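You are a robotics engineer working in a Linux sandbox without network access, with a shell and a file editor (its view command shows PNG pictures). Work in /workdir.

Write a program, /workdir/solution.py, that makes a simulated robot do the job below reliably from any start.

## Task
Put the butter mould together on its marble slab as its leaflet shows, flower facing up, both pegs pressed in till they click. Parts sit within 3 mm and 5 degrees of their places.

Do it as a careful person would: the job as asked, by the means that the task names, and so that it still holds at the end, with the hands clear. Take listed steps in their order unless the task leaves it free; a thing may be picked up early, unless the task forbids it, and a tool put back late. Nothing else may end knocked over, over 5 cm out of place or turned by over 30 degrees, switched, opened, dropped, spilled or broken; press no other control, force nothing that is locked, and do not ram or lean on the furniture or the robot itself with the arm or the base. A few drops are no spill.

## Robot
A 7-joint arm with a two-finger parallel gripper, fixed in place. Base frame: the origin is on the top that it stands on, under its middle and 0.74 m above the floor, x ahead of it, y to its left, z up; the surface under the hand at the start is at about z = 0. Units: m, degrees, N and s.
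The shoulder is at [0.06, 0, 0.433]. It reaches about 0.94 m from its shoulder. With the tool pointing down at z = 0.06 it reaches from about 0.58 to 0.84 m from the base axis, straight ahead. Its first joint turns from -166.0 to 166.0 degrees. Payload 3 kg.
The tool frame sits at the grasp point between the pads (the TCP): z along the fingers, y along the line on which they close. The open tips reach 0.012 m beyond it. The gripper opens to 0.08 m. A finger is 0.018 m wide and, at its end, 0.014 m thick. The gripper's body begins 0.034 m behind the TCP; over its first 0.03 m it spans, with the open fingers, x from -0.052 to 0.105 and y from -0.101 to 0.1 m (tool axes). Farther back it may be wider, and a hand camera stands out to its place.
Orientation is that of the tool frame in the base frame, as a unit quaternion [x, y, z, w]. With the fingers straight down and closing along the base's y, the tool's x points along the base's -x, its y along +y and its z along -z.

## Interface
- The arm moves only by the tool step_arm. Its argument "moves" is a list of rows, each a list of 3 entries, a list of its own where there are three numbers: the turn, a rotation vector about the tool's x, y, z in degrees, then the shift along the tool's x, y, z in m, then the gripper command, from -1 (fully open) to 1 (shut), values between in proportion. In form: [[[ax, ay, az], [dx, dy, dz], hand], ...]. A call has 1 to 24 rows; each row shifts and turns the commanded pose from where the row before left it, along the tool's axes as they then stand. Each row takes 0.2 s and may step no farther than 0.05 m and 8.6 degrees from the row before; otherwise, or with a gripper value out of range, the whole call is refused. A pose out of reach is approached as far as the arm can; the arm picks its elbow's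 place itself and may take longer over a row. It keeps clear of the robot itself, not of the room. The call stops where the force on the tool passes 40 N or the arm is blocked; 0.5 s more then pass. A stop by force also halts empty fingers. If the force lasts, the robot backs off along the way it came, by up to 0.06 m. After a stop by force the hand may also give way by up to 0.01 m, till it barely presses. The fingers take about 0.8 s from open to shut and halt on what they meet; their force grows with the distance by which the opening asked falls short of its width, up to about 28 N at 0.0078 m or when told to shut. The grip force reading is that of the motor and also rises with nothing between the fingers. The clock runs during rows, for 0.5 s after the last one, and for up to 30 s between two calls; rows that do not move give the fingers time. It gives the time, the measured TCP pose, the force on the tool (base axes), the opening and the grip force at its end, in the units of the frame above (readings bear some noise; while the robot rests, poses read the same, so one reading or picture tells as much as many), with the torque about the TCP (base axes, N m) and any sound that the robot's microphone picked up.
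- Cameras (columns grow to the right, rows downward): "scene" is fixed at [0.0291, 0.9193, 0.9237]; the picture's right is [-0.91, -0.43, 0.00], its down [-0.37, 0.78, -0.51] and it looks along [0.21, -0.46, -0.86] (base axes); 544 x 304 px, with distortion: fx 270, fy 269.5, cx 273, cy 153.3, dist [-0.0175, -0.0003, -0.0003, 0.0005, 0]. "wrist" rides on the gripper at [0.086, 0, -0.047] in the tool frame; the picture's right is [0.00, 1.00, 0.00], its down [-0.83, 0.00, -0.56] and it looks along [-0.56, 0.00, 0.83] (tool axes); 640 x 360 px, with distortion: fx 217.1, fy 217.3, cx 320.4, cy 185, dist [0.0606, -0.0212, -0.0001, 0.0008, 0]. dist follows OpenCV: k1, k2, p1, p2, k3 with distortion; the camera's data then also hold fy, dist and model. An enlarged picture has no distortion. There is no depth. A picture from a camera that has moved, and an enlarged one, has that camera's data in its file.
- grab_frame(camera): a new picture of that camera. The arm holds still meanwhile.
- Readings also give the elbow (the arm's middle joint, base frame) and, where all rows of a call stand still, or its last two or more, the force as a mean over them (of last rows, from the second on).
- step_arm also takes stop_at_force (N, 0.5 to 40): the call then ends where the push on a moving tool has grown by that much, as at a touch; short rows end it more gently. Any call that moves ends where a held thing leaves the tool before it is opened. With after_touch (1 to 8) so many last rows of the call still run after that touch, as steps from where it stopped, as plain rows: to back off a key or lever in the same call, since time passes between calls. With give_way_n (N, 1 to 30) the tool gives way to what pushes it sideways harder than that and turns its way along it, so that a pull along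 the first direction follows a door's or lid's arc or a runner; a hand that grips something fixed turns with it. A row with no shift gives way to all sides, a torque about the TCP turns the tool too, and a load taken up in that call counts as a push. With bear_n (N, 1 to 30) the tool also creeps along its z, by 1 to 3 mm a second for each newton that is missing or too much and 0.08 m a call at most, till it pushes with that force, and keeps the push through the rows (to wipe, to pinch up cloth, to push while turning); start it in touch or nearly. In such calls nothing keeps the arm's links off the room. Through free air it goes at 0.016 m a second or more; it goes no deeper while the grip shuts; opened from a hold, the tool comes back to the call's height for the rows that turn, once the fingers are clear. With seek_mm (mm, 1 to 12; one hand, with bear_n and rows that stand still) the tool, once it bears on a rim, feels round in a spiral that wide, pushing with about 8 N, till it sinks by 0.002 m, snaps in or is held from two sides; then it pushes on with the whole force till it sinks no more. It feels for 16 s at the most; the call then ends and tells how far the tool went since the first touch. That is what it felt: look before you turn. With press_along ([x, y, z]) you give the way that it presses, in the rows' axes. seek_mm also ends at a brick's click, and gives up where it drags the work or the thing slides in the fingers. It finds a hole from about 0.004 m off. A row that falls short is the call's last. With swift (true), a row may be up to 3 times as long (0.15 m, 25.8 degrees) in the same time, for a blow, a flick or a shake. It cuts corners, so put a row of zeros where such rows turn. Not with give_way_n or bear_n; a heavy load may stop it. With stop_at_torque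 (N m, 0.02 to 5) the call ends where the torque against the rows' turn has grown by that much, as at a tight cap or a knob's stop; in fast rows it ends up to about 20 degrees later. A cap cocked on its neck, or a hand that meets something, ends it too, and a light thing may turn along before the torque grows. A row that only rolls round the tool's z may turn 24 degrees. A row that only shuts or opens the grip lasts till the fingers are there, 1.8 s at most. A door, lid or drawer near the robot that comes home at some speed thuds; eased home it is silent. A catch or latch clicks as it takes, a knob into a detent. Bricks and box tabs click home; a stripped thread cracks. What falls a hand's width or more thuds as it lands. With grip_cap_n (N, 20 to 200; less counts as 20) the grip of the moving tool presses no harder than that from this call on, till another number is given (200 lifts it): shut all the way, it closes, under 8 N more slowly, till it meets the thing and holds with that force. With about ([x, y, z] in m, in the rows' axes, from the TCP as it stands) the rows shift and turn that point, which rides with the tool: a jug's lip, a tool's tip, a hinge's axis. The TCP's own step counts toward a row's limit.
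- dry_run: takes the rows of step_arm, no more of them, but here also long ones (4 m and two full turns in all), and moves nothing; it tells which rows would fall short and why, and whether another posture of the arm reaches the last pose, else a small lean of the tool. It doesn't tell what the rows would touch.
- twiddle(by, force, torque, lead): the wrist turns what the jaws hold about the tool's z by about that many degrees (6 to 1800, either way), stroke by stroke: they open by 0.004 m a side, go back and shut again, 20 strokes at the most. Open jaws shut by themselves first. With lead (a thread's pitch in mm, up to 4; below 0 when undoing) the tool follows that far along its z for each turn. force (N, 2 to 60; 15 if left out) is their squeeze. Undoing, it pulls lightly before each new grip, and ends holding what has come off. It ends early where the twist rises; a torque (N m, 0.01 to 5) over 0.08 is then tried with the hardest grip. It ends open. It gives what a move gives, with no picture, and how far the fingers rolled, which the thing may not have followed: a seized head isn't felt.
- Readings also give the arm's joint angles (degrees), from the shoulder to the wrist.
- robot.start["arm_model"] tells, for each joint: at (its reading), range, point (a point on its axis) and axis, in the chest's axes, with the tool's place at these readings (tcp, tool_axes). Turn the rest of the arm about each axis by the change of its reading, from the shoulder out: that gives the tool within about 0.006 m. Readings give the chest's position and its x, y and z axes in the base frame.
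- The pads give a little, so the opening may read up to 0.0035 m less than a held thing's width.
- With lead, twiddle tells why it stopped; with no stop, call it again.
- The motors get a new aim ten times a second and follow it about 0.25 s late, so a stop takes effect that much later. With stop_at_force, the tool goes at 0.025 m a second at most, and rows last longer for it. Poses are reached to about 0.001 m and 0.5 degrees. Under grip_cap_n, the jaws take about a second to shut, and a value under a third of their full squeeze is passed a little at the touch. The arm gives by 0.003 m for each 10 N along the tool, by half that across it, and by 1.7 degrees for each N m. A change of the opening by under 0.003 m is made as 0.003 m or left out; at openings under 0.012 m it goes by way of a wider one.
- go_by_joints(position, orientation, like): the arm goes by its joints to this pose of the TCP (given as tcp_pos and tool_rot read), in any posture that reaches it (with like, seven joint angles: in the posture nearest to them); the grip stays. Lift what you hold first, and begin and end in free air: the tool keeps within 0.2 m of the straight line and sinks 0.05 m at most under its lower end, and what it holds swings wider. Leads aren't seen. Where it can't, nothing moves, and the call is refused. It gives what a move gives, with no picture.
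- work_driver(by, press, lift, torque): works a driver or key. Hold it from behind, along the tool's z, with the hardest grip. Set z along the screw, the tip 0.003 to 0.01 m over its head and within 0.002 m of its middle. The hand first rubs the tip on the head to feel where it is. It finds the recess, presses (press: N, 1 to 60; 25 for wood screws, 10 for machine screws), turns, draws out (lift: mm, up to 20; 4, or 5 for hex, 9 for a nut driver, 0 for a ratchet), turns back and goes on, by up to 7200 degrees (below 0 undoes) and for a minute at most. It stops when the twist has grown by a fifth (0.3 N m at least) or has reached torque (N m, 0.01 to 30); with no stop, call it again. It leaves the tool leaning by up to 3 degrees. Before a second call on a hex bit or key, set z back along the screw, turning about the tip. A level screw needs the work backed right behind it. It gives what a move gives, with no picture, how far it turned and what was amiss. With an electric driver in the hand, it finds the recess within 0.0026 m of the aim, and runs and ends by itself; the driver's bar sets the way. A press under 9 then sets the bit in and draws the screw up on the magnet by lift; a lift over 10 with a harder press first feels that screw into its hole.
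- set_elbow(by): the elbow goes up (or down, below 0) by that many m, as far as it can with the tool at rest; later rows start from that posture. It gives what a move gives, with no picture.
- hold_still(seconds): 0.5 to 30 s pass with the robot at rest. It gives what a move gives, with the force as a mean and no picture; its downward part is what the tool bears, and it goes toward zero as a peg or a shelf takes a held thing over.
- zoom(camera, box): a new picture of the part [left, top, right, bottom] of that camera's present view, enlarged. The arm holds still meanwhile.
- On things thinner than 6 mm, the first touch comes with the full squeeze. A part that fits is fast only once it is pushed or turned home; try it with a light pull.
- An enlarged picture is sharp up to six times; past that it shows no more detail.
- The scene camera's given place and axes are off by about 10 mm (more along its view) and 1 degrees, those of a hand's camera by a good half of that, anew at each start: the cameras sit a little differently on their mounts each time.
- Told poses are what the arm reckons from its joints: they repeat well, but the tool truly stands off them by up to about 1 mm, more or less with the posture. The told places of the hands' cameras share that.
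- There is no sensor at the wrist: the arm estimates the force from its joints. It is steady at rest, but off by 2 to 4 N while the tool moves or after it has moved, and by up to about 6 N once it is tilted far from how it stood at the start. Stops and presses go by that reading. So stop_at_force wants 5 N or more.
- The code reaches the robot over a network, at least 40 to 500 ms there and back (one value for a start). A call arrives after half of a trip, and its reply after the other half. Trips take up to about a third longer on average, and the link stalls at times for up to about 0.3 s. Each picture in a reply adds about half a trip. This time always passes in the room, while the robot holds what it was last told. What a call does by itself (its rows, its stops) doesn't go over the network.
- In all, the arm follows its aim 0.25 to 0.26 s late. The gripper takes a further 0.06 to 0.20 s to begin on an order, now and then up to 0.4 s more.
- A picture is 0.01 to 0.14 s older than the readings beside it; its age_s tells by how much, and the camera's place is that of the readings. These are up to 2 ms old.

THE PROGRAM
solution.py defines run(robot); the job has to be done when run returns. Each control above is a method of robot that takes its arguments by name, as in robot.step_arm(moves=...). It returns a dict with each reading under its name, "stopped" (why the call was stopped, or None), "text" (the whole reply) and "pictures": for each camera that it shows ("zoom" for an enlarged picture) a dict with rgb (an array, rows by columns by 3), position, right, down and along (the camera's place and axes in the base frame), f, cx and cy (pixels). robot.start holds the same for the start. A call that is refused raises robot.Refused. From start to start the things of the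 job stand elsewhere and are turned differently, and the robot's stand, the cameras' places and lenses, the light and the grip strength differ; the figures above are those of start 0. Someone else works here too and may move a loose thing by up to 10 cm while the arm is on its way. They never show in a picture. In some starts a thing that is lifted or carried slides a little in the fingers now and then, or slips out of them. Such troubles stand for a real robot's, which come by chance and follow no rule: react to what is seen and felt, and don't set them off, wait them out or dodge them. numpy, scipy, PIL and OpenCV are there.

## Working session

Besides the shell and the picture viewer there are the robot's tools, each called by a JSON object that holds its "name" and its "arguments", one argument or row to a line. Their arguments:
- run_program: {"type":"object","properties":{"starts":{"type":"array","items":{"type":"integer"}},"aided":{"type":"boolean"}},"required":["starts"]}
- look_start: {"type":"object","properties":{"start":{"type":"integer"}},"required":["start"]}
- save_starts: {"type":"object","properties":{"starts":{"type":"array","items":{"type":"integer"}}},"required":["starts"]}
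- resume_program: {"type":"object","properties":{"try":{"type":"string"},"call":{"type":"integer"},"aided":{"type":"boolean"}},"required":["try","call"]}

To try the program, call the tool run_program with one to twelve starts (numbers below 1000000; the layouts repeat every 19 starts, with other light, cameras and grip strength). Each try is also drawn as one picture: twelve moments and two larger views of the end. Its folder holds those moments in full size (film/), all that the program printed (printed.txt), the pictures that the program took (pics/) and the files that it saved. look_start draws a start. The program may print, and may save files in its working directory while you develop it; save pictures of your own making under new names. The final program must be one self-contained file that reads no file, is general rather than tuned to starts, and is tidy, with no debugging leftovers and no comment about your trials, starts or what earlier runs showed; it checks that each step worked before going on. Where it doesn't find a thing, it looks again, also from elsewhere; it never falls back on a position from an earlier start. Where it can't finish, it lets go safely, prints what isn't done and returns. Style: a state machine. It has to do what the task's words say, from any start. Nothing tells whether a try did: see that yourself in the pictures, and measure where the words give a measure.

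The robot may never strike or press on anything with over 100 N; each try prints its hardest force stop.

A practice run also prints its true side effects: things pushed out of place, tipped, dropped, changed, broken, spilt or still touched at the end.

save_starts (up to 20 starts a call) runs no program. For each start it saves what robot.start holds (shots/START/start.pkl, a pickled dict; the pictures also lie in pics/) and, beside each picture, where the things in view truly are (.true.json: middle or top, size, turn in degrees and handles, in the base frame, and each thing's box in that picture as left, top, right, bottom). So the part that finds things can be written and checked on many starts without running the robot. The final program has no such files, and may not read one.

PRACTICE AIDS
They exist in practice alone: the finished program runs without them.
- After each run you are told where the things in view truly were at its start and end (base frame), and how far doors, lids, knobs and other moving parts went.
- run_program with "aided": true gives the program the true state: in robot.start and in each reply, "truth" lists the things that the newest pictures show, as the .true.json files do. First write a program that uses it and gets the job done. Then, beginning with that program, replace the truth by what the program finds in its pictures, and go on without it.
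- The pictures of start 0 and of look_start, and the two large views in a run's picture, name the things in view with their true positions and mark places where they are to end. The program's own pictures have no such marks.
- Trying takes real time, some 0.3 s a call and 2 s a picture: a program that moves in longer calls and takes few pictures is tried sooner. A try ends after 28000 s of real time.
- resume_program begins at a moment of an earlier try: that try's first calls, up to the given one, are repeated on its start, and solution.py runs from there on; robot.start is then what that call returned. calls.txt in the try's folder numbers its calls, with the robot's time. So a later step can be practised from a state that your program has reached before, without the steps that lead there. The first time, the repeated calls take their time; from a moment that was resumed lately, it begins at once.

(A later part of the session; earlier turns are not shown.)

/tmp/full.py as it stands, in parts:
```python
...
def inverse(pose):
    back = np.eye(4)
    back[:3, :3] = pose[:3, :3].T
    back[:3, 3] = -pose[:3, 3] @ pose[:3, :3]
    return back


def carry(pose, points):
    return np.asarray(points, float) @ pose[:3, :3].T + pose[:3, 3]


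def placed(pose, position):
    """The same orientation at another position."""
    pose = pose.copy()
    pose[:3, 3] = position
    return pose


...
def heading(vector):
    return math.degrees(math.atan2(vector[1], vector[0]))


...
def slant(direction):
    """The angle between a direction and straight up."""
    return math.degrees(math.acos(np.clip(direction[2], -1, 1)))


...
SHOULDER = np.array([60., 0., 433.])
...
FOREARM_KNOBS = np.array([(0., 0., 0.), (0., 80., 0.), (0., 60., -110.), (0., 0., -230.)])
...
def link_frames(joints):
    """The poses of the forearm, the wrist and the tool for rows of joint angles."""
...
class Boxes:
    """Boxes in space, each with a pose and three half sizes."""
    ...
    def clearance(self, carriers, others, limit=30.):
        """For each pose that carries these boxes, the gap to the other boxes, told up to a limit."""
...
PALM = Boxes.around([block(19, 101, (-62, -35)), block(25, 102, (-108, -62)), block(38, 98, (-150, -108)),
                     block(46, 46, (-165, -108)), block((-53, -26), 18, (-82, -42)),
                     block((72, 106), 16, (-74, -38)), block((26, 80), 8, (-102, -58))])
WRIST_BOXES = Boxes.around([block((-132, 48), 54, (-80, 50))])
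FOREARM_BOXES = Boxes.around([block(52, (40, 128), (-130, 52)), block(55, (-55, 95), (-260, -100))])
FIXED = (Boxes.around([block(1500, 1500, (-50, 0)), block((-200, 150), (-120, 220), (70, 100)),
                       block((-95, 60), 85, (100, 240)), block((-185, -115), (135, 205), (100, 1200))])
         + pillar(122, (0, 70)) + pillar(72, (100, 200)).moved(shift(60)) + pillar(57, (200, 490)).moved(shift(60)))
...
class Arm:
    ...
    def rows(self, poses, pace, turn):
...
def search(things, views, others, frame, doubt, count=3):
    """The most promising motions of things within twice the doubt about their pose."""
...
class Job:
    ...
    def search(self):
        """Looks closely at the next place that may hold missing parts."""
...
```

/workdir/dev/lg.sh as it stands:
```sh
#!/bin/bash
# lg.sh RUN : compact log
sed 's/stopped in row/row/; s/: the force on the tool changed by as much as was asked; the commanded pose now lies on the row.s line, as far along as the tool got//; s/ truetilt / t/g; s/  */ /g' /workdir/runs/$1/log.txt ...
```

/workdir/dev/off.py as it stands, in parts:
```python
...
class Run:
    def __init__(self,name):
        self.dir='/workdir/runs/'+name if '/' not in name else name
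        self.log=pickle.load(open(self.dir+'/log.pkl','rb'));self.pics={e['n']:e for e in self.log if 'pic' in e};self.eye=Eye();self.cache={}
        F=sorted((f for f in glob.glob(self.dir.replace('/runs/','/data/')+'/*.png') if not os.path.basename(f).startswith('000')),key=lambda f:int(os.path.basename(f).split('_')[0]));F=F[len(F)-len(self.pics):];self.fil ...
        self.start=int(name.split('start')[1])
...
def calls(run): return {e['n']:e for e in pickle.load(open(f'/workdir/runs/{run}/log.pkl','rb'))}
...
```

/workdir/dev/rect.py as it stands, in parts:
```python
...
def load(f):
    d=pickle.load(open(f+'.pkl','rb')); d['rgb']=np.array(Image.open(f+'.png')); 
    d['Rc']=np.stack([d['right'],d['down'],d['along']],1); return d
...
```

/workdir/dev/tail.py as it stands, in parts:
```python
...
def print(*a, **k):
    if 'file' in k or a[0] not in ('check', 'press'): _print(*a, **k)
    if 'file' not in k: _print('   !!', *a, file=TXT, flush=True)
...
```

```bash
cd /workdir; dev/lg.sh 024_start18 200 | grep -v '^ #.* sup' | sed -n '28,150p'
```

```text
 flower print 105.5 -190.8 7.5 yaw 41.5 tilt 0.4 [err [ 0.4 -0.8 -0.5] -1 t0]
GRIP #51 t=136 real=501
 width 53.2 q [-116. 40. 11. 150. -145. 11. -183.]
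BRING #54 t=143 real=519
 #57 go_by_joints REFUSED it found no way there; nothing moved [ -68. 13. -26. 162. -121. -13. -162.] [-45. 21. -10. 166. -58. -16. -64.]
ALIGN #59 t=155 real=570
INSERT #64 t=160 real=602
 ends [-0.5 -0.2 -0.5] q [-29. 37. 8. 166. 8. -19. 26.]
RELEASE #65 t=165 real=616
VERIFY #67 t=169 real=625
 !! check flower print [-0.1 0.2 -0. ] 0.5 0.9 240
CHOOSE #68 t=169 real=629
 plan long board cost 1.9 hold [ 0. 0. 66.] tilt 1 w 12 drop 0.0 seat q [ 7. 32. 1. 142. 0. 6. -44.] [ -39. 28. 12. 156. -120. 7. -32.]
APPROACH #68 t=169 real=629
 long board 500.0 65.9 7.8 yaw -128.1 tilt 0.2 [err [ 2. 1. -0.2] -0 t0]
GRIP #72 t=175 real=646
 width 12.0 q [ 8. 32. -0. 143. -0. 5. -43.]
BRING #75 t=182 real=660
ALIGN #79 t=189 real=690
INSERT #84 t=194 real=721
 #85 step_arm stopped=row 10 heard=None f=[2.3, -0.8, -0.4] tcp=[308.1 -30.8 85.4] w=12.0 q=[ -34. 27. 8. 155. -123. 4. -28.]
 ends [ 0.1 -0.6 29.8] q [ -24. 20. -2. 160. -111. -1. -40.]
ALIGN #86 t=201 real=744
INSERT #91 t=205 real=773
 #92 step_arm stopped=row 10 heard=None f=[0.9, -0.3, -1.3] tcp=[308. -30.3 85.6] w=12.0 q=[ -34. 26. 9. 156. -125. 5. -25.]
 ends [-0. 0.4 31. ] q [ -28. 19. 2. 160. -117. 1. -33.]
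ALIGN #93 t=213 real=796
INSERT #98 t=217 real=825
 ends [ 0.2 0.4 -0.6] q [ -35. 27. 11. 156. -128. 8. -21.]
RELEASE #99 t=223 real=842
VERIFY #101 t=226 real=853
 !! check long board [-0.1 0.3 -0.6] 0.4 0.74 88
CHOOSE #102 t=226 real=856
 plan long board cost 2.1 hold [ 0. 0. 66.] tilt 0 w 12 drop 0.0 seat q [ 14. 30. 1. 149. 1. 1. -38.] [ 14. 27. -14. 160. 137. 9. 100.]
APPROACH #102 t=226 real=856
 long board 452.3 102.9 7.9 yaw 51.9 tilt 0.1 [err [ 2.3 1. -0.1] -0 t0]
GRIP #106 t=233 real=871
 width 11.8 q [ 14. 30. 0. 149. -1. 1. -36.]
BRING #109 t=240 real=887
ALIGN #114 t=252 real=937
INSERT #119 t=257 real=975
 #120 step_arm stopped=row 10 heard=None f=[-0.1, -0.7, -0.6] tcp=[251.6 -66.9 87. ] w=12.0 q=[ 6. 26. -8. 159. 141. 6. 94.]
 ends [-0.4 0.1 30.6] q [ 2. 19. -3. 162. 137. 1. 97.]
ALIGN #121 t=264 real=999
INSERT #126 t=268 real=1029
 #127 step_arm stopped=row 10 heard=None f=[-1.4, 0.7, 0.7] tcp=[252.1 -66.9 81.5] w=12.0 q=[ 11. 27. -12. 159. 145. 8. 91.]
 ends [-0.3 -0.2 -0.3] q [ 11. 27. -12. 159. 145. 8. 91.]
RELEASE #127 t=274 real=1047
VERIFY #129 t=278 real=1056
 !! check long board [ 0.4 0.2 -0.1] 0.1 0.73 87
CHOOSE #130 t=278 real=1059
 plan short board cost 0.9 hold [ 0. 0. 58.] tilt 20 w 10 drop 0.0 seat q [ 29. 34. -1. 134. -13. 31. -12.] [ -9. 23. -12. 160. -53. 15. -2.]
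APPROACH #130 t=278 real=1060
 short board 438.7 183.6 7.8 yaw 51.9 tilt 0.2 [err [ 1.6 1.5 -0.2] -0 t0]
GRIP #135 t=287 real=1081
 width 10.0 q [ 29. 34. -2. 134. -14. 31. -11.]
BRING #138 t=294 real=1093
ALIGN #141 t=299 real=1111
INSERT #146 t=304 real=1143
 #148 step_arm stopped=row 2 heard=None f=[-0.1, -0.4, 0.6] tcp=[314.3 -96.9 81. ] w=10.0 q=[ 22. 27. -29. 164. -4. 8. -36.]
 ends [ 0.5 0. -0.4] q [ 22. 27. -29. 164. -4. 8. -36.]
RELEASE #148 t=314 real=1177
VERIFY #150 t=317 real=1186
 !! check short board [ 0.3 -0.4 -0.3] 0.4 0.93 112
CHOOSE #151 t=317 real=1190
 plan short board cost 2.0 hold [10. 0. 58.] tilt 0 w 10 drop 0.0 seat q [ 18. 30. 0. 160. 0. -10. -34.] [ -37. 27. 17. 162. -135. 11. 80.]
APPROACH #151 t=317 real=1190
 short board 371.2 97.5 7.8 yaw 51.9 tilt 0.3 [err [ 2.1 1.3 -0.2] -0 t0]
GRIP #154 t=323 real=1203
 width 10.0 q [ 18. 30. 0. 160. -0. -11. -34.]
BRING #157 t=329 real=1219
 #160 go_by_joints REFUSED it found no way there; nothing moved [ 32. 13. -26. 166. -49. -10. 10.] [ 46. 5. -54. 167. -105. -14. 62.]
ALIGN #162 t=338 real=1256
INSERT #167 t=343 real=1297
 #169 step_arm stopped=row 2 heard=None f=[-0.5, 0.0, 0.1] tcp=[255.1 7.2 81. ] w=10.0 q=[ -31. 27. 13. 160. -141. 9. 88.]
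 ends [ 0.2 -0.5 0.1] q [ -31. 27. 13. 160. -141. 9. 88.]
RELEASE #169 t=353 real=1341
VERIFY #171 t=357 real=1349
 !! check short board [-0. 0. 0.3] 0.2 0.86 76
CHOOSE #172 t=357 real=1353
 plan yoke cost 3.5 hold [ 0. 0. 33.] tilt 1 w 18 drop 3.5 seat q [-101. 36. -0. 159. -2. -15. -54.] [-29. 20. 18. 166. 52. -8. -98.]
APPROACH #172 t=357 real=1355
 #176 posture off [-102.1 19.8 -1.4 165.4 -9.9 -4.5 -48. ] [-103.1 20. -2.4 165.1 -16. -4.6 -43.7]
 yoke 2.5 -310.6 7.0 yaw 134.5 tilt 0.6 [err [ 1.5 -0.5 -1. ] -1 t0]
GRIP #177 t=367 real=1385
 width 17.3 q [-97. 37. -6. 159. -14. -17. -43.]
BRING #181 t=375 real=1404
ALIGN #186 t=385 real=1445
INSERT #191 t=390 real=1481
 ends [-0.2 0.2 -0.2] q [ 25. 24. -28. 159. 94. 12. -129.]
RELEASE #192 t=396 real=1499
VERIFY #194 t=400 real=1517
 !! check yoke [ 0. 0.5 -1. ] 0.3 0.95 80
CHOOSE #195 t=400 real=1521
 plan yoke cost 5.3 hold [-15. 0. 33.] tilt 1 w 18 drop 3.5 seat q [-90. 38. -1. 164. 1. -22. -42.] [ 45. 20. -14. 165. 133. 6. -136.]
APPROACH #195 t=400 real=1522
 yoke 47.3 -269.9 7.0 yaw 131.4 tilt 0.3 [err [ 2.2 -0.9 -1. ] -1 t0]
GRIP #202 t=413 real=1556
 width 17.3 q [-106. 40. 20. 162. 34. -23. -73.]
BRING #205 t=420 real=1573
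 #207 go_by_joints REFUSED it found no way there; nothing moved [-103. 26. 20. 167. 37. -14. -72.] [-60. 22. -17. 167. 84. -3. -88.]
 #211 go_by_joints REFUSED it found no way there; nothing moved [ 43. -1. -52. 169. 115. -13. -124.] [ 111. -10. -89. 166. 144. -18. -158.]
 #212 step_arm stopped=None heard=None f=[0.0, -0.6, -0.3] tcp=[268.8 -31.5 197.4] w=17.3 q=[ 63. -1. -60. 163. 161. -14. -181.]
 !! bring: the arm was stopped on its way
CHOOSE #212 t=431 real=1617
 plan yoke cost 4.2 hold [-15. 0. 33.] tilt 6 w 18 drop 3.5 seat q [ 83. -6. -73. 166. 139. -15. -152.] [ 37. 19. -12. 167. 145. 7. 26.]
BRING #212 t=431 real=1617
 #213 go_by_joints REFUSED it found no way there; nothing moved [ 63. -1. -60. 163. 161. -14. -181.] [ 20. -1. -4. 164. 153. -11. -49.]
ALIGN #215 t=439 real=1644
INSERT #220 t=444 real=1677
 ends [ 0. -1. 0.] q [ 32. 20. -10. 166. 152. 6. 16.]
RELEASE #221 t=450 real=1696
VERIFY #223 t=454 real=1706
 !! check yoke [ 0.5 0.6 -0.1] 0.2 0.93 77
CHOOSE #224 t=454 real=1709
 plan peg cost 3.3 hold [-4.5 0. 89. ] tilt 10 w 18 drop 9 seat q [-50. 25. -22. 161. 11. -1. 98.] [ -26. 15. -2. 165. -31. 9. -182.]
APPROACH #224 t=454 real=1730
 peg 106.9 -337.4 7.9 yaw -1.6 tilt 0.1 [err [ 1.9 -0.4 0.4] 0 t0]
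GRIP #229 t=479 real=1787
 width 17.8 q [-48. 26. -22. 160. 24. 0. 90.]
BRING #233 t=487 real=1802
ALIGN #237 t=498 real=1844
INSERT #242 t=503 real=1876
```

```bash
cd /workdir/dev; cat > k1.py <<'E'
from off import *
import re,collections
C=collections.Counter()
for d in sorted(glob.glob('/workdir/runs/02[34]_*')):
    try: L=pickle.load(open(d+'/log.pkl','rb'))
    except Exception as e: continue
    for e in L:
        r=e['reply']
        for k in r:
            C[(e['call'],re.sub(r'[-\d.]+','#',k)[:150])]+=1
for k,v in sorted(C.items()):
    if k[0] in('step_arm','dry_run','go_by_joints'): print(v,k)
L=calls('024_start15')
print(L[184]['reply'],L[184]['args'])
print([e['reply'] for e in L.values() if e['call']=='dry_run'][:2])
E
python k1.py; sed -n '184,190p' ../runs/024_start15/calls.txt | cut -c1-400
```

```text
148 ('dry_run', 'every row is in reach')
148 ('dry_run', 'stopped')
148 ('dry_run', 'truth')
1376 ('go_by_joints', 'chest axes')
1376 ('go_by_joints', 'chest position')
1376 ('go_by_joints', 'elbow')
1376 ('go_by_joints', 'force')
1376 ('go_by_joints', 'grip_force')
1376 ('go_by_joints', 'gripper_width')
1376 ('go_by_joints', 'joint angles')
1376 ('go_by_joints', 'stopped')
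93 ('go_by_joints', 'stops so far')
1376 ('go_by_joints', 't')
1376 ('go_by_joints', 'tcp_pos')
1376 ('go_by_joints', 'tool_rot')
1376 ('go_by_joints', 'torque')
1376 ('go_by_joints', 'truth')
1829 ('step_arm', 'chest axes')
1829 ('step_arm', 'chest position')
1829 ('step_arm', 'elbow')
1829 ('step_arm', 'force')
1829 ('step_arm', 'grip_force')
1829 ('step_arm', 'gripper_width')
24 ('step_arm', 'heard')
1829 ('step_arm', 'joint angles')
1829 ('step_arm', "joints allow a turn about the tool's z of")
472 ('step_arm', 'mean force')
159 ('step_arm', 'out of reach, approached as far as the arm can')
1829 ('step_arm', 'stopped')
92 ('step_arm', 'stopped in row #')
98 ('step_arm', 'stops so far')
1829 ('step_arm', 't')
1829 ('step_arm', 'tcp_pos')
1829 ('step_arm', 'tool_rot')
1829 ('step_arm', 'torque')
1829 ('step_arm', 'truth')
{'stopped': None, 't': 357.6, 'tcp_pos': [0.2357, -0.0716, 0.151], 'tool_rot': [-0.367, 0.93, 0.003, 0.001], 'force': [-1.8, -0.2, -0.8], 'torque': [-0.03, -0.31, 0.06], 'gripper_width': 0.0173, 'grip_force': 21.4, 'joint angles': [-41.0, 7.6, 41.8, 172.4, 112.2, -5.0, -154.8], 'elbow': [0.174, -0.026, 0.738], 'out of reach, approached as far as the arm can': "row 1 (row 1: the arm would meet the robot's body; short by 0.004 m and 0.0 degrees)", "joints allow a turn about the tool's z of": [50.0, 0.0], 'chest position': [-0.0001, -0.0001, 0.4331], 'chest axes': [[1.0, 0.0, 0.0], [0.0, 1.0, 0.0], [0.0, 0.0, 1.0]], 'truth': [{'name': 'grooved marble slab', 'centre': [0.293, -0.131, 0.012], 'size': [0.22, 0.13, 0.024], 'yaw': 133.0, 'tilt': 0, 'foot_top_z': [0.0, 0.024]}, {'name': 'long mould board', 'centre': [0.317, -0.108, 0.055], 'size': [0.2, 0.012, 0.078], 'yaw': 133.0, 'tilt': 0, 'foot_top_z': [0.016, 0.094]}, {'name': 'short mould board', 'centre':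 [0.251, -0.087, 0.059], 'size': [0.063, 0.01, 0.07], 'yaw': 43.0, 'tilt': 0, 'foot_top_z': [0.024, 0.094]}, {'name': 'walnut yoke', 'centre': [0.236, -0.071, 0.133], 'size': [0.018, 0.108, 0.028], 'yaw': -47.0, 'tilt': 2, 'foot_top_z': [0.119, 0.147]}, {'name': 'long mould board', 'centre': [0.268, -0.155, 0.055], 'size': [0.2, 0.012, 0.078], 'yaw': -47.0, 'tilt': 0, 'foot_top_z': [0.016, 0.094]}, {'name': 'short mould board', 'centre': [0.333, -0.175, 0.059], 'size': [0.063, 0.01, 0.07], 'yaw': -137.0, 'tilt': 0, 'foot_top_z': [0.024, 0.094]}, {'name': 'walnut yoke', 'centre': [0.348, -0.192, 0.086], 'size': [0.018, 0.108, 0.028], 'yaw': -47.0, 'tilt': 0, 'foot_top_z': [0.072, 0.1]}, {'name': 'carved flower print', 'centre': [0.293, -0.131, 0.027], 'size': [0.108, 0.054, 0.014], 'yaw': -47.0, 'tilt': 0, 'foot_top_z': [0.02, 0.034]}, {'name': 'butter plunger', 'centre': [0.24, -0.278, 0.054], 'size': [0.108, 0.054, 0.092], 'yaw': 163.0, 'tilt': 0, 'foot_top_z': [0.008, 0.1]}, {'name': 'boxwood peg', 'centre': [0.141, -0.382, 0.06], 'size': [0.021, 0.021, 0.105], 'yaw': 135.0, 'tilt': 0, 'foot_top_z': [0.008, 0.113]}, {'name': 'boxwood peg', 'centre': [0.106, -0.417, 0.06], 'size': [0.021, 0.021, 0.105], 'yaw': 135.0, 'tilt': 0, 'foot_top_z': [0.008, 0.113]}, {'name': 'mould parts board', 'centre': [0.131, -0.308, 0.017], 'size': [0.23, 0.19, 0.033], 'yaw': -135.0, 'tilt': 0, 'foot_top_z': [0.0, 0.033]}, {'name': 'butter mould leaflet', 'centre': [0.474, -0.29, 0.133], 'size': [0.42, 0.193, 0.265], 'yaw': -135.0, 'tilt': 0, 'foot_top_z': [0.0, 0.265]}, {'name': 'mould board rack', 'centre': [0.502, 0.085, 0.009], 'size': [0.23, 0.19, 0.018], 'yaw': -145.0, 'tilt': 0, 'foot_top_z': [0.0, 0.018]}]} {'moves': [[[0.1731549994810103, -0.023754853922860038, 0.009681992806931423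], [-5.589850854322265e-05, 3.6682406339792806e-05, 0.004971921866320343], 1.0], [[0.1731549994810103, -0.02375485392286011, 0.009681992806929123], [-5.3829700036189365e-05, 5.171729030396932e-05, 0.0049718110354542095], 1.0], [[0.17315499948101046, -0.023754853922860038, 0.00968199280692954], [-5.175840650373686e-05, 6.675141956637276e-05, 0.004971653910151872], 1.0], [[0.17315499948101026, -0.023754853922860007, 0.009681992806932486], [-4.9684647278752435e-05, 8.178465380322563e-05, 0.004971450491879977], 1.0]], 'stop_at_force': 9}
[{'stopped': None, 'every row is in reach': '', 'truth': [{'name': 'grooved marble slab', 'centre': [0.293, -0.131, 0.012], 'size': [0.22, 0.13, 0.024], 'yaw': 133.0, 'tilt': 0, 'foot_top_z': [0.0, 0.024]}, {'name': 'long mould board', 'centre': [0.502, 0.085, 0.047], 'size': [0.2, 0.012, 0.078], 'yaw': -145.0, 'tilt': 0, 'foot_top_z': [0.008, 0.086]}, {'name': 'short mould board', 'centre': [0.512, 0.166, 0.043], 'size': [0.063, 0.01, 0.07], 'yaw': -145.0, 'tilt': 0, 'foot_top_z': [0.008, 0.078]}, {'name': 'walnut yoke', 'centre': [0.078, -0.318, 0.022], 'size': [0.018, 0.108, 0.028], 'yaw': -135.0, 'tilt': 0, 'foot_top_z': [0.008, 0.036]}, {'name': 'long mould board', 'centre': [0.536, 0.036, 0.047], 'size': [0.2, 0.012, 0.078], 'yaw': 35.0, 'tilt': 0, 'foot_top_z': [0.008, 0.086]}, {'name': 'short mould board', 'centre': [0.422, 0.103, 0.043], 'size': [0.063, 0.01, 0.07], 'yaw': -145.0, 'tilt': 0, 'foot_top_z': [0.008, 0.078]}, {'name': 'walnut yoke', 'centre': [0.042, -0.354, 0.022], 'size': [0.018, 0.108, 0.028], 'yaw': -135.0, 'tilt': 0, 'foot_top_z': [0.008, 0.036]}, {'name': 'carved flower print', 'centre': [0.132, -0.235, 0.015], 'size': [0.108, 0.054, 0.014], 'yaw': -135.0, 'tilt': 0, 'foot_top_z': [0.008, 0.022]}, {'name': 'butter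 plunger', 'centre': [0.24, -0.278, 0.054], 'size': [0.108, 0.054, 0.092], 'yaw': 163.0, 'tilt': 0, 'foot_top_z': [0.008, 0.1]}, {'name': 'boxwood peg', 'centre': [0.141, -0.382, 0.06], 'size': [0.021, 0.021, 0.105], 'yaw': 135.0, 'tilt': 0, 'foot_top_z': [0.008, 0.113]}, {'name': 'boxwood peg', 'centre': [0.106, -0.417, 0.06], 'size': [0.021, 0.021, 0.105], 'yaw': 135.0, 'tilt': 0, 'foot_top_z': [0.008, 0.113]}, {'name': 'mould parts board', 'centre': [0.131, -0.308, 0.017], 'size': [0.23, 0.19, 0.033], 'yaw': -135.0, 'tilt': 0, 'foot_top_z': [0.0, 0.033]}, {'name': 'butter mould leaflet', 'centre': [0.474, -0.29, 0.133], 'size': [0.42, 0.193, 0.265], 'yaw': -135.0, 'tilt': 0, 'foot_top_z': [0.0, 0.265]}, {'name': 'teal swim shorts', 'centre': [0.159, -0.612, 0.031], 'corners': [[0.134, -0.718, 0.008], [0.23, -0.698, 0.008], [0.231, -0.524, 0.022], [0.061, -0.568, 0.006]], 'top_z': 0.106, 'own_corners': [[0.151, -0.559, 0.001], [0.092, -0.659, 0.001], [0.153, -0.665, 0.004], [0.191, -0.655, 0.001]], 'lies_open': 0.24, 'neck': [0.22, -0.706, 0.02]}]}, {'stopped': None, 'every row is in reach': '', 'truth': [{'name': 'grooved marble slab', 'centre': [0.293, -0.131, 0.012], 'size': [0.22, 0.13, 0.024], 'yaw': 133.0, 'tilt': 0, 'foot_top_z': [0.0, 0.024]}, {'name': 'long mould board', 'centre': [0.502, 0.085, 0.047], 'size': [0.2, 0.012, 0.078], 'yaw': -145.0, 'tilt': 0, 'foot_top_z': [0.008, 0.086]}, {'name': 'short mould board', 'centre': [0.512, 0.166, 0.043], 'size': [0.063, 0.01, 0.07], 'yaw': -145.0, 'tilt': 0, 'foot_top_z': [0.008, 0.078]}, {'name': 'walnut yoke', 'centre': [0.078, -0.318, 0.022], 'size': [0.018, 0.108, 0.028], 'yaw': -135.0, 'tilt': 0, 'foot_top_z': [0.008, 0.036]}, {'name': 'long mould board', 'centre': [0.536, 0.036, 0.047], 'size': [0.2, 0.012, 0.078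], 'yaw': 35.0, 'tilt': 0, 'foot_top_z': [0.008, 0.086]}, {'name': 'short mould board', 'centre': [0.422, 0.103, 0.043], 'size': [0.063, 0.01, 0.07], 'yaw': -145.0, 'tilt': 0, 'foot_top_z': [0.008, 0.078]}, {'name': 'walnut yoke', 'centre': [0.042, -0.354, 0.022], 'size': [0.018, 0.108, 0.028], 'yaw': -135.0, 'tilt': 0, 'foot_top_z': [0.008, 0.036]}, {'name': 'carved flower print', 'centre': [0.292, -0.131, 0.027], 'size': [0.108, 0.054, 0.014], 'yaw': -47.0, 'tilt': 0, 'foot_top_z': [0.02, 0.034]}, {'name': 'butter plunger', 'centre': [0.24, -0.278, 0.054], 'size': [0.108, 0.054, 0.092], 'yaw': 163.0, 'tilt': 0, 'foot_top_z': [0.008, 0.1]}, {'name': 'boxwood peg', 'centre': [0.141, -0.382, 0.06], 'size': [0.021, 0.021, 0.105], 'yaw': 135.0, 'tilt': 0, 'foot_top_z': [0.008, 0.113]}, {'name': 'boxwood peg', 'centre': [0.106, -0.417, 0.06], 'size': [0.021, 0.021, 0.105], 'yaw': 135.0, 'tilt': 0, 'foot_top_z': [0.008, 0.113]}, {'name': 'mould board rack', 'centre': [0.502, 0.085, 0.009], 'size': [0.23, 0.19, 0.018], 'yaw': -145.0, 'tilt': 0, 'foot_top_z': [0.0, 0.018]}, {'name': 'yellow t-shirt', 'centre': [0.804, 0.029, 0.032], 'corners': [[0.755, -0.088, 0.008], [0.843, -0.072, 0.002], [0.825, 0.149, 0.004], [0.769, 0.137, 0.004]], 'top_z': 0.111, 'own_corners': [[0.745, 0.082, 0.001], [0.802, 0.037, 0.001], [0.77, -0.075, 0.001], [0.82, 0.122, 0.001]], 'lies_open': 0.2, 'neck': [0.848, -0.046, 0.005]}, {'name': 'butter mould leaflet', 'centre': [0.474, -0.29, 0.133], 'size': [0.42, 0.193, 0.265], 'yaw': -135.0, 'tilt': 0, 'foot_top_z': [0.0, 0.265]}]}]
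184 361.8 s grab_frame
185 362.4 s zoom
186 365.2 s step_arm
187 365.6 s grab_frame
188 366.4 s zoom
189 369.0 s step_arm
190 369.5 s grab_frame
```

```bash
cd /workdir; dev/lg.sh 024_start18 190 | sed -n '/^ALIGN #237/,$p' | head -70 | sed 's/slab .* yaw [0-9. -]* tilt [0-9.]*//'
```

```text
ALIGN #237 t=498 real=1844
 #239 sup 0.83 0.75 off [-1.5 0.6 98.9] [ 0.3 0.3 -0. ] hold [-4.3 0.2 89.7] 9.7  [err [ 0.7 -0.4 -0.8] 0 t0] [err [ 2.3 -0.1 -0.4] 0 t0]
 #242 sup 0.86 0.76 off [-0.5 0.3 81. ] [ 0.1 -0. 0. ] hold [-4.2 0.3 89.7] 9.7  [err [ 1.5 -0.5 -0.7] 0 t0] [err [ 2.2 -0.2 -0.4] 0 t0]
INSERT #242 t=503 real=1876
 ends [ 0.7 -0.2 0.6] q [ -13. 15. -11. 167. -15. 7. -193.]
RELEASE #244 t=514 real=1917
PRESS #246 t=518 real=1931
 #250 step_arm stopped=row 22: the force on the tool passed its limit at 41 N (the readings are from after the stop); the commanded pose is now the measured one heard=snap f=[-2.5, 0.3, 4.0]
 !! press 1 [ 0. -0.9 0.9]
CHOOSE #251 t=533 real=1975
 plan peg cost 4.6 hold [ 4.5 -0. 89. ] tilt 0 w 18 drop 9 seat q [-87. 24. -1. 157. -0. -1. 92.] [ -24. 18. 10. 166. -139. 5. -60.]
APPROACH #251 t=533 real=1980
 peg 69.4 -370.8 8.4 yaw -2.0 tilt 0.2 [err [ 1.2 -0.7 0.9] 0 t0]
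GRIP #256 t=547 real=2009
 width 17.8 q [-87. 24. 0. 156. 7. -0. 89.]
BRING #260 t=554 real=2022
 #263 go_by_joints REFUSED it found no way there; nothing moved [-82. -24. 16. 160. -61. 17. 37.] [ -76. -19. 40. 164. -104. -3. -3.]
 #265 go_by_joints REFUSED it found no way there; nothing moved [ -69. -17. 32. 165. -103. -1. -5.] [ -68. -13. 62. 167. -147. -22. -42.]
ALIGN #266 t=569 real=2071
 #268 sup 0.84 0.74 off [-0.3 -0.3 99.1] [-0. 0.1 -0.2] hold [ 3.8 0.2 89.7] 0.3  [err [ 1.4 0.5 -0.8] 0 t0] [err [ 1.8 0.2 -0.4] 0 t0]
 #269 step_arm stopped=None heard=None f=[-0.4, -0.7, 0.0] tcp=[237.4 19.4 213.2] w=17.8 q=[ -55. -9. 53. 166. -160. -20. -25.]
 #271 sup 0.82 0.73 off [-0.8 -0.3 98.1] [-0.1 -0.3 -0.2] hold [ 4.7 0.2 90.4] 0.0  [err [ 0.7 0.5 -1.6] 0 t0] [err [ 1.7 0.2 -0.3] 0 t0]
 #272 step_arm stopped=None heard=None f=[-0.4, -0.7, -0.1] tcp=[237.4 19.4 213.2] w=17.8 q=[ -55. -9. 53. 166. -160. -20. -25.]
 #274 sup 0.84 0.74 off [-0.9 -0.3 98.1] [-0.2 -0.3 -0.1] hold [ 4.7 0.2 90.4] 0.0  [err [ 0.7 0.4 -1.5] 0 t0] [err [ 1.7 0.2 -0.4] 0 t0]
 #275 step_arm stopped=None heard=None f=[-0.4, -0.7, -0.1] tcp=[237.4 19.4 213.2] w=17.8 q=[ -55. -9. 53. 166. -160. -20. -25.]
 #277 sup 0.87 0.74 off [ 4.8 -0.1 98.7] [-0.1 -3.4 -0.1] hold [ 3.8 0.2 89.8] 3.1  [err [ 3.6 0.7 -1. ] 0 t0] [err [ 1.7 0.3 -0.3] 0 t0]
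 #278 step_arm stopped=None heard=None f=[-0.5, -0.7, -0.1] tcp=[237.4 19.4 213.2] w=17.8 q=[ -55. -9. 53. 166. -160. -20. -25.]
 #280 sup 0.87 0.74 off [ 4.1 -0.2 98.6] [-0.1 -3. -0.1] hold [ 3.9 0.2 89.8] 2.7  [err [ 3.2 0.7 -1.1] 0 t0] [err [ 1.7 0.3 -0.3] 0 t0]
 #281 step_arm stopped=None heard=None f=[-0.4, -0.6, -0.1] tcp=[237.4 19.4 213.2] w=17.8 q=[ -55. -9. 53. 166. -160. -20. -25.]
INSERT #281 t=589 real=2159
 #282 step_arm stopped=None heard=None f=[0.7, -0.6, -0.1] tcp=[237.7 19.6 209.3] w=17.8 q=[ -57. -7. 55. 166. -162. -19. -23.]
 #283 step_arm stopped=None heard=None f=[0.6, -0.6, 0.0] tcp=[237.6 19.5 209.4] w=17.8 q=[ -57. -7. 55. 166. -162. -19. -23.]
 ends [ 5.2 -0.5 94.8] q [ -57. -7. 55. 166. -162. -19. -23.]
ALIGN #283 t=591 real=2166
 #285 sup 0.82 0.74 off [ 2.2 -0.2 94.5] [-0.2 -2. -0.1] hold [ 4.2 0.2 90. ] 1.7  [err [ 2.5 0.3 -1.1] 0 t0] [err [ 1.8 0. -0.4] 0 t0]
 #286 step_arm stopped=None heard=None f=[0.6, -0.6, -0.2] tcp=[237.6 19.6 209.4] w=17.8 q=[ -57. -7. 55. 166. -162. -19. -23.]
 #288 sup 0.82 0.74 off [ 4.1 -0.2 94.7] [-0.2 -3.1 -0.1] hold [ 4. 0.2 89.8] 2.8  [err [ 3.4 0.4 -0.9] 0 t0] [err [ 1.8 0.1 -0.3] 0 t0]
 #289 step_arm stopped=None heard=None f=[0.6, -0.6, -0.1] tcp=[237.6 19.6 209.4] w=17.8 q=[ -57. -7. 55. 166. -162. -19. -23.]
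 #291 sup 0.82 0.74 off [ 3.9 -0.1 94.6] [-0.2 -3. -0.1] hold [ 3.9 0.2 89.8] 2.6  [err [ 3.4 0.4 -0.9] 0 t0] [err [ 1.9 0.1 -0.4] 0 t0]
 #292 step_arm stopped=None heard=None f=[0.6, -0.7, -0.1] tcp=[237.6 19.6 209.4] w=17.8 q=[ -57. -7. 55. 166. -162. -19. -23.]
 #294 sup 0.82 0.73 off [ 3.9 -0.1 94.6] [-0.2 -3. -0.1] hold [ 4. 0.2 89.9] 2.7  [err [ 3.4 0.4 -0.9] 0 t0] [err [ 1.9 0.1 -0.3] 0 t0]
 #295 step_arm stopped=None heard=None f=[0.5, -0.6, -0.3] tcp=[237.6 19.6 209.3] w=17.8 q=[ -57. -7. 55. 166. -162. -19. -23.]
 #297 sup 0.83 0.73 off [ 3.9 -0.1 94.6] [-0.2 -3. -0.1] hold [ 3.9 0.2 89.8] 2.6  [err [ 3.4 0.4 -0.9] 0 t0] [err [ 1.8 0.1 -0.3] 0 t0]
 #298 step_arm stopped=None heard=None f=[0.6, -0.6, -0.3] tcp=[237.6 19.5 209.3] w=17.8 q=[ -57. -7. 55. 166. -162. -19. -23.]
INSERT #298 t=611 real=2251
 ends [ 2.9 1. 119.4] q [ -50. -14. 46. 166. -156. -26. -31.]
ALIGN #300 t=615 real=2268
 #302 sup 0.85 0.75 off [ 3.2 0.7 119.8] [-0.1 -3. -0.1] hold [ 3.8 0.2 89.8] 3.1  [err [ 3.7 0.3 -0.6] 0 t0] [err [ 1.8 0.5 -0.3] 0 t0]
 #305 sup 0.83 0.74 off [ -0. -0.1 104. ] [-0.3 -0.5 -0.1] hold [ 4.1 0.2 89.9] 2.1  [err [ 2.6 0.7 -0.3] 0 t2] [err [ 1.9 0.3 -0.2] 0 t0]
 #308 sup 0.84 0.74 off [ -1.2 0.6 103.6] [-0. 0.2 -0.1] hold [ 4.7 0.3 90.4] 0.1  [err [ 1.1 0.1 -0.8] 0 t0] [err [ 1.8 0.2 -0.2] 0 t0]
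 #311 sup 0.82 0.74 off [ 5.4 -0.4 103.8] [-0.2 -3.6 0. ] hold [ 4.3 0.3 90.1] 1.9  [err [ 2.4 0.5 -0.7] 0 t2] [err [ 2. 0.4 -0.3] 0 t0]
 #314 sup 0.83 0.74 off [ 0.6 0.8 103.6] [-0.1 -1.2 -0.1] hold [ 4.2 0.2 90.1] 1.5  [err [ 2.7 0.3 -0.7] 0 t0] [err [ 1.9 0.3 -0.2] 0 t0]
INSERT #315 t=637 real=2374
 !! insert: the peg does not go into its place
INSPECT #317 t=641 real=2389
 #326 go_by_joints REFUSED it found no way there; nothing moved [ -1. -15. -9. 166. 78. 20. 42.] [ 24. -14. -18. 166. 139. -18. 68.]
 !! check flower print [ 0.2 0.5 -2.9] 0.6 0.73 137
 !! check long board [ 0.1 -0.2 -0.4] 0.8 0.66 141
 !! check long board [ 0.3 0.3 -0.7] 0.7 0.68 139
 !! check short board [-0.5 0.8 0. ] 0.4 0.66 52
 !! check short board [ 0.4 -0.7 -0.2] 0.3 0.7 61
 !! check yoke [ 0.2 0.3 -0.3] 0.7 0.93 95
 !! check yoke [ 0.5 -0.5 -1.3] 0.7 0.91 128
 !! check peg [-0.1 -0.3 -0.3] 0.3 0.74 19
CHOOSE #328 t=658 real=2471
 plan peg cost 4.9 hold [ 4.2 0.2 90.1] tilt 15 w 18 drop 9 seat q [ 24. -14. -18. 166. 140. -19. 68.] [ -15. 17. 4. 166. -136. 4. -120.]
BRING #328 t=658 real=2474
 #330 go_by_joints REFUSED it found no way there; nothing moved [ 10. -16. -5. 168. 58. -21. 36.] [-15. -16. 17. 167. -9. -22. -10.]
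 #332 go_by_joints REFUSED it found no way there; nothing moved [ 5. -15. 2. 167. 9. -22. -26.] [-40. -15. 39. 166. -79. -23. -54.]
 #334 go_by_joints REFUSED it found no way there; nothing moved [ 10. -15. -8. 173. -53. -13. -82.] [ -66. -15. 61. 165. -148. -23. -99.]
```

```bash
cd /workdir/dev; cat > k2.py <<'E'
from off import *
import re,collections
C=collections.Counter();K='out of reach, approached as far as the arm can';seen=[]
for d in sorted(glob.glob('/workdir/runs/0[012]*_*')):
    try: L=pickle.load(open(d+'/log.pkl','rb'))
    except Exception as e: continue
    for e in L:
        r=e.get('reply',{}) if isinstance(e,dict) else {}
        if K in r:
            why=re.search(r': ([^;)]*)',r[K]);why=why.group(1) if why else r[K];C[why]+=1
            q=np.array(r['joint angles'])
            if all(np.abs(q-s).max()>12 for s in seen):
                seen.append(q);F,W,T=link_frames(q[None])
                kn=carry(F[0],FOREARM_KNOBS)
                print(d[14:],e['n'],why[:28],q.round().astype(int),'tcp r%.0f z%.0f'%(np.linalg.norm((T[0,:3,3]-SHOULDER)[:2]),T[0,2,3]),'knobs',np.linalg.norm((kn-SHOULDER)[:,:2],axis=1).round().astype(int),'wz %.0f'%kn[0,2])
print(C)
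E
python k2.py
```

```text
023_start7 49 the arm would meet the robot [ -52   25   22  164 -128   12    6] tcp r203 z94 knobs [237 176 205 264] wz 302
024_start15 136 joint 4 at its end (1 is at  [ -91  -22   92  174   90   19 -127] tcp r257 z177 knobs [206 286 255 194] wz 378
024_start15 184 the arm would meet the robot [ -41    8   42  172  112   -5 -155] tcp r190 z151 knobs [209 284 262 201] wz 359
024_start15 215 the arm would meet the robot [ -95    8   85  165  148  -16 -203] tcp r191 z188 knobs [261 308 271 206] wz 396
024_start15 218 the arm would meet the robot [ -27    6   29  172  119   -4 -160] tcp r190 z155 knobs [213 285 262 201] wz 362
024_start15 240 the arm would meet the robot [-37  13  33 167 127  -7   6] tcp r189 z142 knobs [240 306 286 231] wz 348
024_start15 293 joint 5, 6 at its end (1 is  [-100   41   61  128  164  -33 -129] tcp r377 z213 knobs [459 481 428 359] wz 405
024_start15 359 the arm would meet the robot [  52   -9  -66  164  158  -22 -126] tcp r190 z214 knobs [271 308 264 195] wz 421
024_start15 390 the arm would meet the robot [  39  -16  -51  164  154  -29 -120] tcp r190 z242 knobs [267 309 256 173] wz 449
024_start15 412 joint 5, 6 at its end (1 is  [  76  -31  -93  130  164  -33 -184] tcp r413 z324 knobs [440 471 396 298] wz 537
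024_start15 421 the arm would meet the robot [ -94  -10   61  165 -155  -22  110] tcp r188 z216 knobs [265 244 206 188] wz 424
024_start15 472 joint 6, 7 at its end (1 is  [ -63  -19   33  164 -161  -33  119] tcp r188 z269 knobs [267 254 195 150] wz 477
024_start15 481 the arm would meet the robot [  50   -6  -66  163  165  -20 -104] tcp r189 z211 knobs [274 304 261 199] wz 418
024_start15 548 the arm would meet the robot [ 47 -11 -60 165 154 -22  -1] tcp r191 z217 knobs [264 305 259 186] wz 426
024_start15 616 the arm would meet the robot [ 52  -6 -68 163 165 -20 -75] tcp r189 z210 knobs [275 304 262 200] wz 417
024_start15 670 joint 5, 6 at its end (1 is  [  55  -44  -88  129  164  -33 -136] tcp r422 z351 knobs [440 474 404 317] wz 545
024_start15 672 the arm would meet the robot [  63  -19  -71  165  140  -27 -132] tcp r196 z220 knobs [263 317 270 191] wz 428
024_start15 682 the arm would meet the robot [ -98  -10   68  164 -156  -21   54] tcp r190 z213 knobs [268 249 211 193] wz 421
024_start15 742 the arm would meet the robot [ 59 -20 -66 168 132 -25  53] tcp r203 z216 knobs [247 308 261 179] wz 426
024_start15 747 the arm would meet the robot [ 54  -9 -67 164 156 -21  56] tcp r191 z212 knobs [269 308 264 194] wz 419
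024_start15 800 joint 5, 6 at its end (1 is  [  53  -41  -76  122  164  -33 -117] tcp r467 z444 knobs [440 479 396 292] wz 641
024_start15 809 the arm would meet the robot [-100  -12   67  164 -151  -23   16] tcp r190 z217 knobs [266 242 204 191] wz 424
024_start15 815 the arm would meet the robot [-100   -6   71  163 -163  -20   32] tcp r190 z209 knobs [274 264 227 201] wz 415
024_start15 903 the arm would meet the robot [ 52  -5 -68 163 165 -20 -15] tcp r191 z209 knobs [275 304 262 201] wz 416
024_start18 212 the arm would meet the robot [  63   -1  -60  163  161  -14 -181] tcp r211 z198 knobs [275 309 267 206] wz 408
024_start18 269 the arm would meet the robot [ -55   -9   53  166 -160  -20  -25] tcp r178 z213 knobs [259 246 208 184] wz 421
024_start18 340 the arm would meet the robot [ -55   -9   57  165 -163  -22  -79] tcp r177 z216 knobs [263 253 213 186] wz 422
024_start5 52 the arm would meet the robot [  12   24  -13  160 -128    6   39] tcp r202 z86 knobs [258 205 222 274] wz 301
Counter({"the arm would meet the robot's body": 152, 'joint 5, 6 at its end (1 is at the shoulder': 4, 'joint 4 at its end (1 is at the shoulder': 1, 'joint 6, 7 at its end (1 is at the shoulder': 1, 'joint 5 at its end (1 is at the shoulder': 1})
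```

```bash
cd /workdir/dev; cat > k3.py <<'E'
from off import *
import re,collections
K='out of reach, approached as far as the arm can';rows=[]
for d in sorted(glob.glob('/workdir/runs/0[12]*_*')):
    try: L=pickle.load(open(d+'/log.pkl','rb'))
    except Exception as e: continue
    for e in L:
        r=e.get('reply',{}) if isinstance(e,dict) else {}
        if 'joint angles' in r and e['call']=='step_arm' and any(np.abs(m[1]).max()>0 for m in e['args']['moves']):
            rows.append((d[14:],e['n'],'body' in r.get(K,''),K in r,np.array(r['joint angles']),r['gripper_width']*1e3))
pickle.dump(rows,open('/tmp/rows.pkl','wb'))
BODY=Boxes(FIXED.poses[1:],FIXED.halves[1:])
seen=[]
for d,n,bad,other,q,w in rows:
    F,W,T=link_frames(q[None]);T=T[0]
    r=np.linalg.norm((T[:3,3]-SHOULDER)[:2])
    if r<235 and (bad or not other) and all(np.abs(q-s).max()>14 or b!=bad for s,b in seen):
        seen.append((q,bad))
        c=carry(inverse(T),placed(T,(60,0,T[2,3]))[:3,3])
        print(d,n,'BAD' if bad else 'ok ',q.round().astype(int),'r%.0f z%.0f tilt %.0f col dir %.0f'%(r,T[2,3],slant(-T[:3,2]),heading(c)),'gap %.0f'%PALM.clearance(T[None],BODY,200)[0],'wr %.0f fa %.0f'%(WRIST_BOXES.clearance(W,BODY,200)[0],FOREARM_BOXES.clearance(F,BODY,200)[0]))
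E
python k3.py | sort -k3,3 -s | cut -c5-
```

```text
start7 49 BAD [ -52   25   22  164 -128   12    6] r203 z94 tilt 1 col dir 96 gap 27 wr 69 fa 39
start15 184 BAD [ -41    8   42  172  112   -5 -155] r190 z151 tilt 0 col dir 65 gap 16 wr 74 fa 74
start15 215 BAD [ -95    8   85  165  148  -16 -203] r191 z188 tilt 1 col dir 65 gap 18 wr 49 fa 92
start15 221 BAD [ -26    6   27  172  120   -4 -162] r191 z155 tilt 1 col dir 65 gap 16 wr 67 fa 65
start15 240 BAD [-37  13  33 167 127  -7   6] r189 z142 tilt 2 col dir -115 gap 17 wr 72 fa 91
start15 359 BAD [  52   -9  -66  164  158  -22 -126] r190 z214 tilt 0 col dir -25 gap 34 wr 68 fa 106
start15 390 BAD [  39  -16  -51  164  154  -29 -120] r190 z242 tilt 0 col dir -25 gap 34 wr 60 fa 94
start15 421 BAD [ -94  -10   61  165 -155  -22  110] r188 z216 tilt 0 col dir 36 gap 43 wr 59 fa 88
start15 481 BAD [  50   -6  -66  163  165  -20 -104] r189 z211 tilt 0 col dir -55 gap 33 wr 75 fa 115
start15 548 BAD [ 47 -11 -60 165 154 -22  -1] r191 z217 tilt 1 col dir -145 gap 54 wr 57 fa 95
start15 616 BAD [ 52  -6 -68 163 165 -20 -75] r189 z210 tilt 0 col dir -85 gap 25 wr 76 fa 116
start15 672 BAD [  63  -19  -71  165  140  -27 -132] r196 z220 tilt 1 col dir 2 gap 29 wr 61 fa 72
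start15 682 BAD [ -98  -10   68  164 -156  -21   54] r190 z213 tilt 1 col dir 96 gap 25 wr 62 fa 94
start15 742 BAD [ 59 -20 -66 168 132 -25  53] r203 z216 tilt 3 col dir -171 gap 71 wr 60 fa 65
start15 747 BAD [ 54  -9 -67 164 156 -21  56] r191 z212 tilt 0 col dir 156 gap 55 wr 64 fa 103
start15 809 BAD [-100  -12   67  164 -151  -23   16] r190 z217 tilt 0 col dir 126 gap 35 wr 58 fa 82
start15 815 BAD [-100   -6   71  163 -163  -20   32] r190 z209 tilt 0 col dir 126 gap 34 wr 75 fa 114
start18 212 BAD [  63   -1  -60  163  161  -14 -181] r211 z198 tilt 6 col dir 30 gap 36 wr 64 fa 110
start18 269 BAD [ -55   -9   53  166 -160  -20  -25] r178 z213 tilt 0 col dir 178 gap 54 wr 51 fa 92
start18 340 BAD [ -55   -9   57  165 -163  -22  -79] r177 z216 tilt 2 col dir -123 gap 15 wr 59 fa 99
start5 52 BAD [  12   24  -13  160 -128    6   39] r202 z86 tilt 10 col dir 85 gap 17 wr 60 fa 69
start7 128 ok  [  8  20  -5 165 116  13 -23] r202 z93 tilt 10 col dir -81 gap 24 wr 75 fa 103
start7 133 ok  [ 14  37  -9 156 131  21 -36] r202 z27 tilt 10 col dir -84 gap 8 wr 62 fa 123
start10 51 ok  [  32   54  -23  151  118   10 -150] r219 z25 tilt 20 col dir 84 gap 6 wr 95 fa 137
start10 53 ok  [  25   37  -20  161  102    0 -140] r219 z84 tilt 20 col dir 84 gap 24 wr 88 fa 136
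start14 51 ok  [ -23   41   17  154 -139   18 -146] r209 z27 tilt 0 col dir -100 gap 5 wr 63 fa 39
start14 53 ok  [ -19   26   14  161 -131    9 -151] r210 z87 tilt 0 col dir -100 gap 22 wr 68 fa 50
start14 185 ok  [   9   38   -4  152  106    2 -107] r232 z39 tilt 10 col dir 25 gap 31 wr 125 fa 165
start14 187 ok  [  3  30   2 160  88  -1 -90] r231 z69 tilt 10 col dir 25 gap 30 wr 108 fa 148
start14 208 ok  [ 18  23  -2 166  71   2 -62] r229 z90 tilt 10 col dir 12 gap 50 wr 73 fa 108
start7 58 ok  [ 37  42 -19 155 141  20 -30] r201 z27 tilt 0 col dir -83 gap 7 wr 52 fa 120
start7 60 ok  [ 33  26 -17 162 133  10 -26] r201 z87 tilt 0 col dir -83 gap 21 wr 57 fa 98
start11 152 ok  [ 62  39 -19 153 131  15 -85] r234 z40 tilt 1 col dir -20 gap 23 wr 95 fa 116
start15 138 ok  [-78  12  67 163 136 -17 -11] r210 z176 tilt 0 col dir -112 gap 28 wr 71 fa 86
start15 141 ok  [-61  13  54 165 125 -13   3] r209 z159 tilt 0 col dir -112 gap 22 wr 86 fa 86
start15 144 ok  [  3  26  -9 159 137   6  -5] r210 z87 tilt 0 col dir -112 gap 21 wr 64 fa 110
start15 147 ok  [-42  12  36 165 123  -9   7] r210 z148 tilt 0 col dir -113 gap 24 wr 89 fa 89
start15 180 ok  [ -69   10   66  170  122  -11 -169] r189 z162 tilt 0 col dir 65 gap 20 wr 70 fa 69
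start15 181 ok  [ -43    7   44  173  112   -5 -154] r190 z152 tilt 0 col dir 65 gap 15 wr 74 fa 73
start15 198 ok  [ -84   10   77  166  138  -15 -190] r191 z178 tilt 0 col dir 65 gap 21 wr 59 fa 72
start15 231 ok  [ -26    6   27  172  120   -4 -162] r191 z155 tilt 1 col dir 65 gap 16 wr 67 fa 65
start15 232 ok  [ -84    6   74  165  150  -13 -204] r190 z183 tilt 1 col dir 65 gap 15 wr 49 fa 97
start15 289 ok  [-105   12   93  164  150  -21  -26] r190 z202 tilt 2 col dir -114 gap 23 wr 58 fa 96
start15 315 ok  [ -27   14   -7  165 -128   -2   52] r204 z132 tilt 0 col dir 57 gap 37 wr 82 fa 48
start15 320 ok  [  31   10  -60  164 -139  -14   69] r204 z173 tilt 0 col dir 57 gap 38 wr 72 fa 64
start15 356 ok  [  52   -9  -66  164  158  -21 -126] r190 z214 tilt 0 col dir -25 gap 34 wr 67 fa 105
start15 408 ok  [  26  -16  -40  164  160  -31 -128] r188 z257 tilt 0 col dir -25 gap 33 wr 69 fa 104
start15 418 ok  [ -94  -11   61  165 -155  -22  110] r188 z216 tilt 0 col dir 36 gap 42 wr 59 fa 88
start15 470 ok  [ -63  -19   33  164 -161  -33  119] r188 z269 tilt 1 col dir 35 gap 42 wr 66 fa 101
start15 478 ok  [  43   -7  -59  163  164  -22 -103] r189 z216 tilt 0 col dir -55 gap 32 wr 74 fa 113
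start15 545 ok  [ 47 -11 -60 165 154 -22  -2] r190 z217 tilt 1 col dir -145 gap 52 wr 56 fa 95
start15 597 ok  [ 18 -19 -33 163 162 -33 -11] r191 z271 tilt 1 col dir -145 gap 53 wr 68 fa 105
start15 613 ok  [ 43  -7 -59 163 165 -22 -75] r190 z216 tilt 0 col dir -85 gap 26 wr 77 fa 115
start15 666 ok  [ 42 -10 -54 166 149 -16 -67] r204 z207 tilt 6 col dir -71 gap 22 wr 39 fa 84
start15 679 ok  [ -96  -11   65  164 -155  -22   53] r190 z217 tilt 1 col dir 96 gap 25 wr 62 fa 93
start15 713 ok  [ -81  -17   49  164 -154  -30   51] r190 z247 tilt 1 col dir 95 gap 25 wr 60 fa 86
start15 731 ok  [ -62  -18   33  163 -164  -33   63] r190 z270 tilt 1 col dir 95 gap 25 wr 73 fa 109
start15 744 ok  [ 51 -10 -63 164 155 -22  58] r192 z216 tilt 0 col dir 155 gap 58 wr 63 fa 101
start15 796 ok  [ 38 -20 -48 165 151 -32  64] r191 z255 tilt 0 col dir 155 gap 64 wr 55 fa 88
start15 806 ok  [-100  -12   67  164 -151  -23   16] r190 z217 tilt 0 col dir 126 gap 35 wr 57 fa 82
start18 50 ok  [-107   25    4  157 -137    3 -188] r221 z90 tilt 0 col dir -51 gap 26 wr 67 fa 48
start18 53 ok  [-116   40   11  150 -145   11 -183] r222 z27 tilt 1 col dir -51 gap 8 wr 67 fa 53
start18 55 ok  [ -76   14  -26  159 -139  -10 -182] r222 z147 tilt 1 col dir -51 gap 38 wr 67 fa 72
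start18 117 ok  [  3  20  -5 161 138   3  96] r204 z108 tilt 0 col dir 144 gap 42 wr 64 fa 110
start18 129 ok  [-17  11  16 165 136  -6  98] r202 z147 tilt 1 col dir 143 gap 54 wr 61 fa 89
start18 165 ok  [  28   10  -44  167 -130   -9   80] r195 z157 tilt 0 col dir 32 gap 26 wr 62 fa 45
start18 168 ok  [ -30   26   13  161 -141    8   88] r195 z85 tilt 0 col dir 32 gap 22 wr 51 fa 61
start18 171 ok  [  -8    8  -14  170 -116   -3   61] r195 z145 tilt 0 col dir 32 gap 27 wr 80 fa 13
start18 214 ok  [ 50  -1 -34 164 152 -11 -49] r223 z196 tilt 8 col dir -90 gap 46 wr 45 fa 96
start18 218 ok  [ 27  13  -5 168 148   1  19] r162 z132 tilt 1 col dir -150 gap 32 wr 32 fa 87
start18 223 ok  [-42   4  57 169 158 -10   3] r160 z173 tilt 1 col dir -149 gap 30 wr 28 fa 85
start18 266 ok  [ -55   -9   53  166 -160  -20  -25] r178 z213 tilt 0 col dir 178 gap 55 wr 51 fa 92
start18 318 ok  [ -37  -22   33  166 -158  -33  -28] r177 z268 tilt 1 col dir 178 gap 63 wr 45 fa 81
start18 335 ok  [ -47   -8   48  164 -165  -21  -77] r191 z221 tilt 2 col dir -122 gap 22 wr 68 fa 108
start4 47 ok  [ -90   25    2  156 -131    1 -186] r232 z93 tilt 1 col dir -60 gap 28 wr 86 fa 61
start4 50 ok  [-101   40   11  149 -140   11 -180] r232 z26 tilt 1 col dir -60 gap 14 wr 79 fa 71
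start4 67 ok  [-111   41   17  152 -134   16  -10] r231 z28 tilt 0 col dir 120 gap 12 wr 85 fa 48
start4 69 ok  [-106   26   13  159 -125    7  -16] r231 z88 tilt 0 col dir 120 gap 23 wr 93 fa 40
start5 48 ok  [  17   21  -19  163 -124    4   33] r202 z100 tilt 10 col dir 85 gap 26 wr 63 fa 60
start5 58 ok  [ -10   15    2  168 -111   11   13] r202 z110 tilt 10 col dir 85 gap 27 wr 76 fa 26
start5 63 ok  [-20  22  11 163 110   6 -30] r213 z92 tilt 10 col dir -70 gap 23 wr 92 fa 122
start8 188 ok  [  50   38  -19  155  134   17 -101] r222 z40 tilt 0 col dir -8 gap 23 wr 79 fa 119
```

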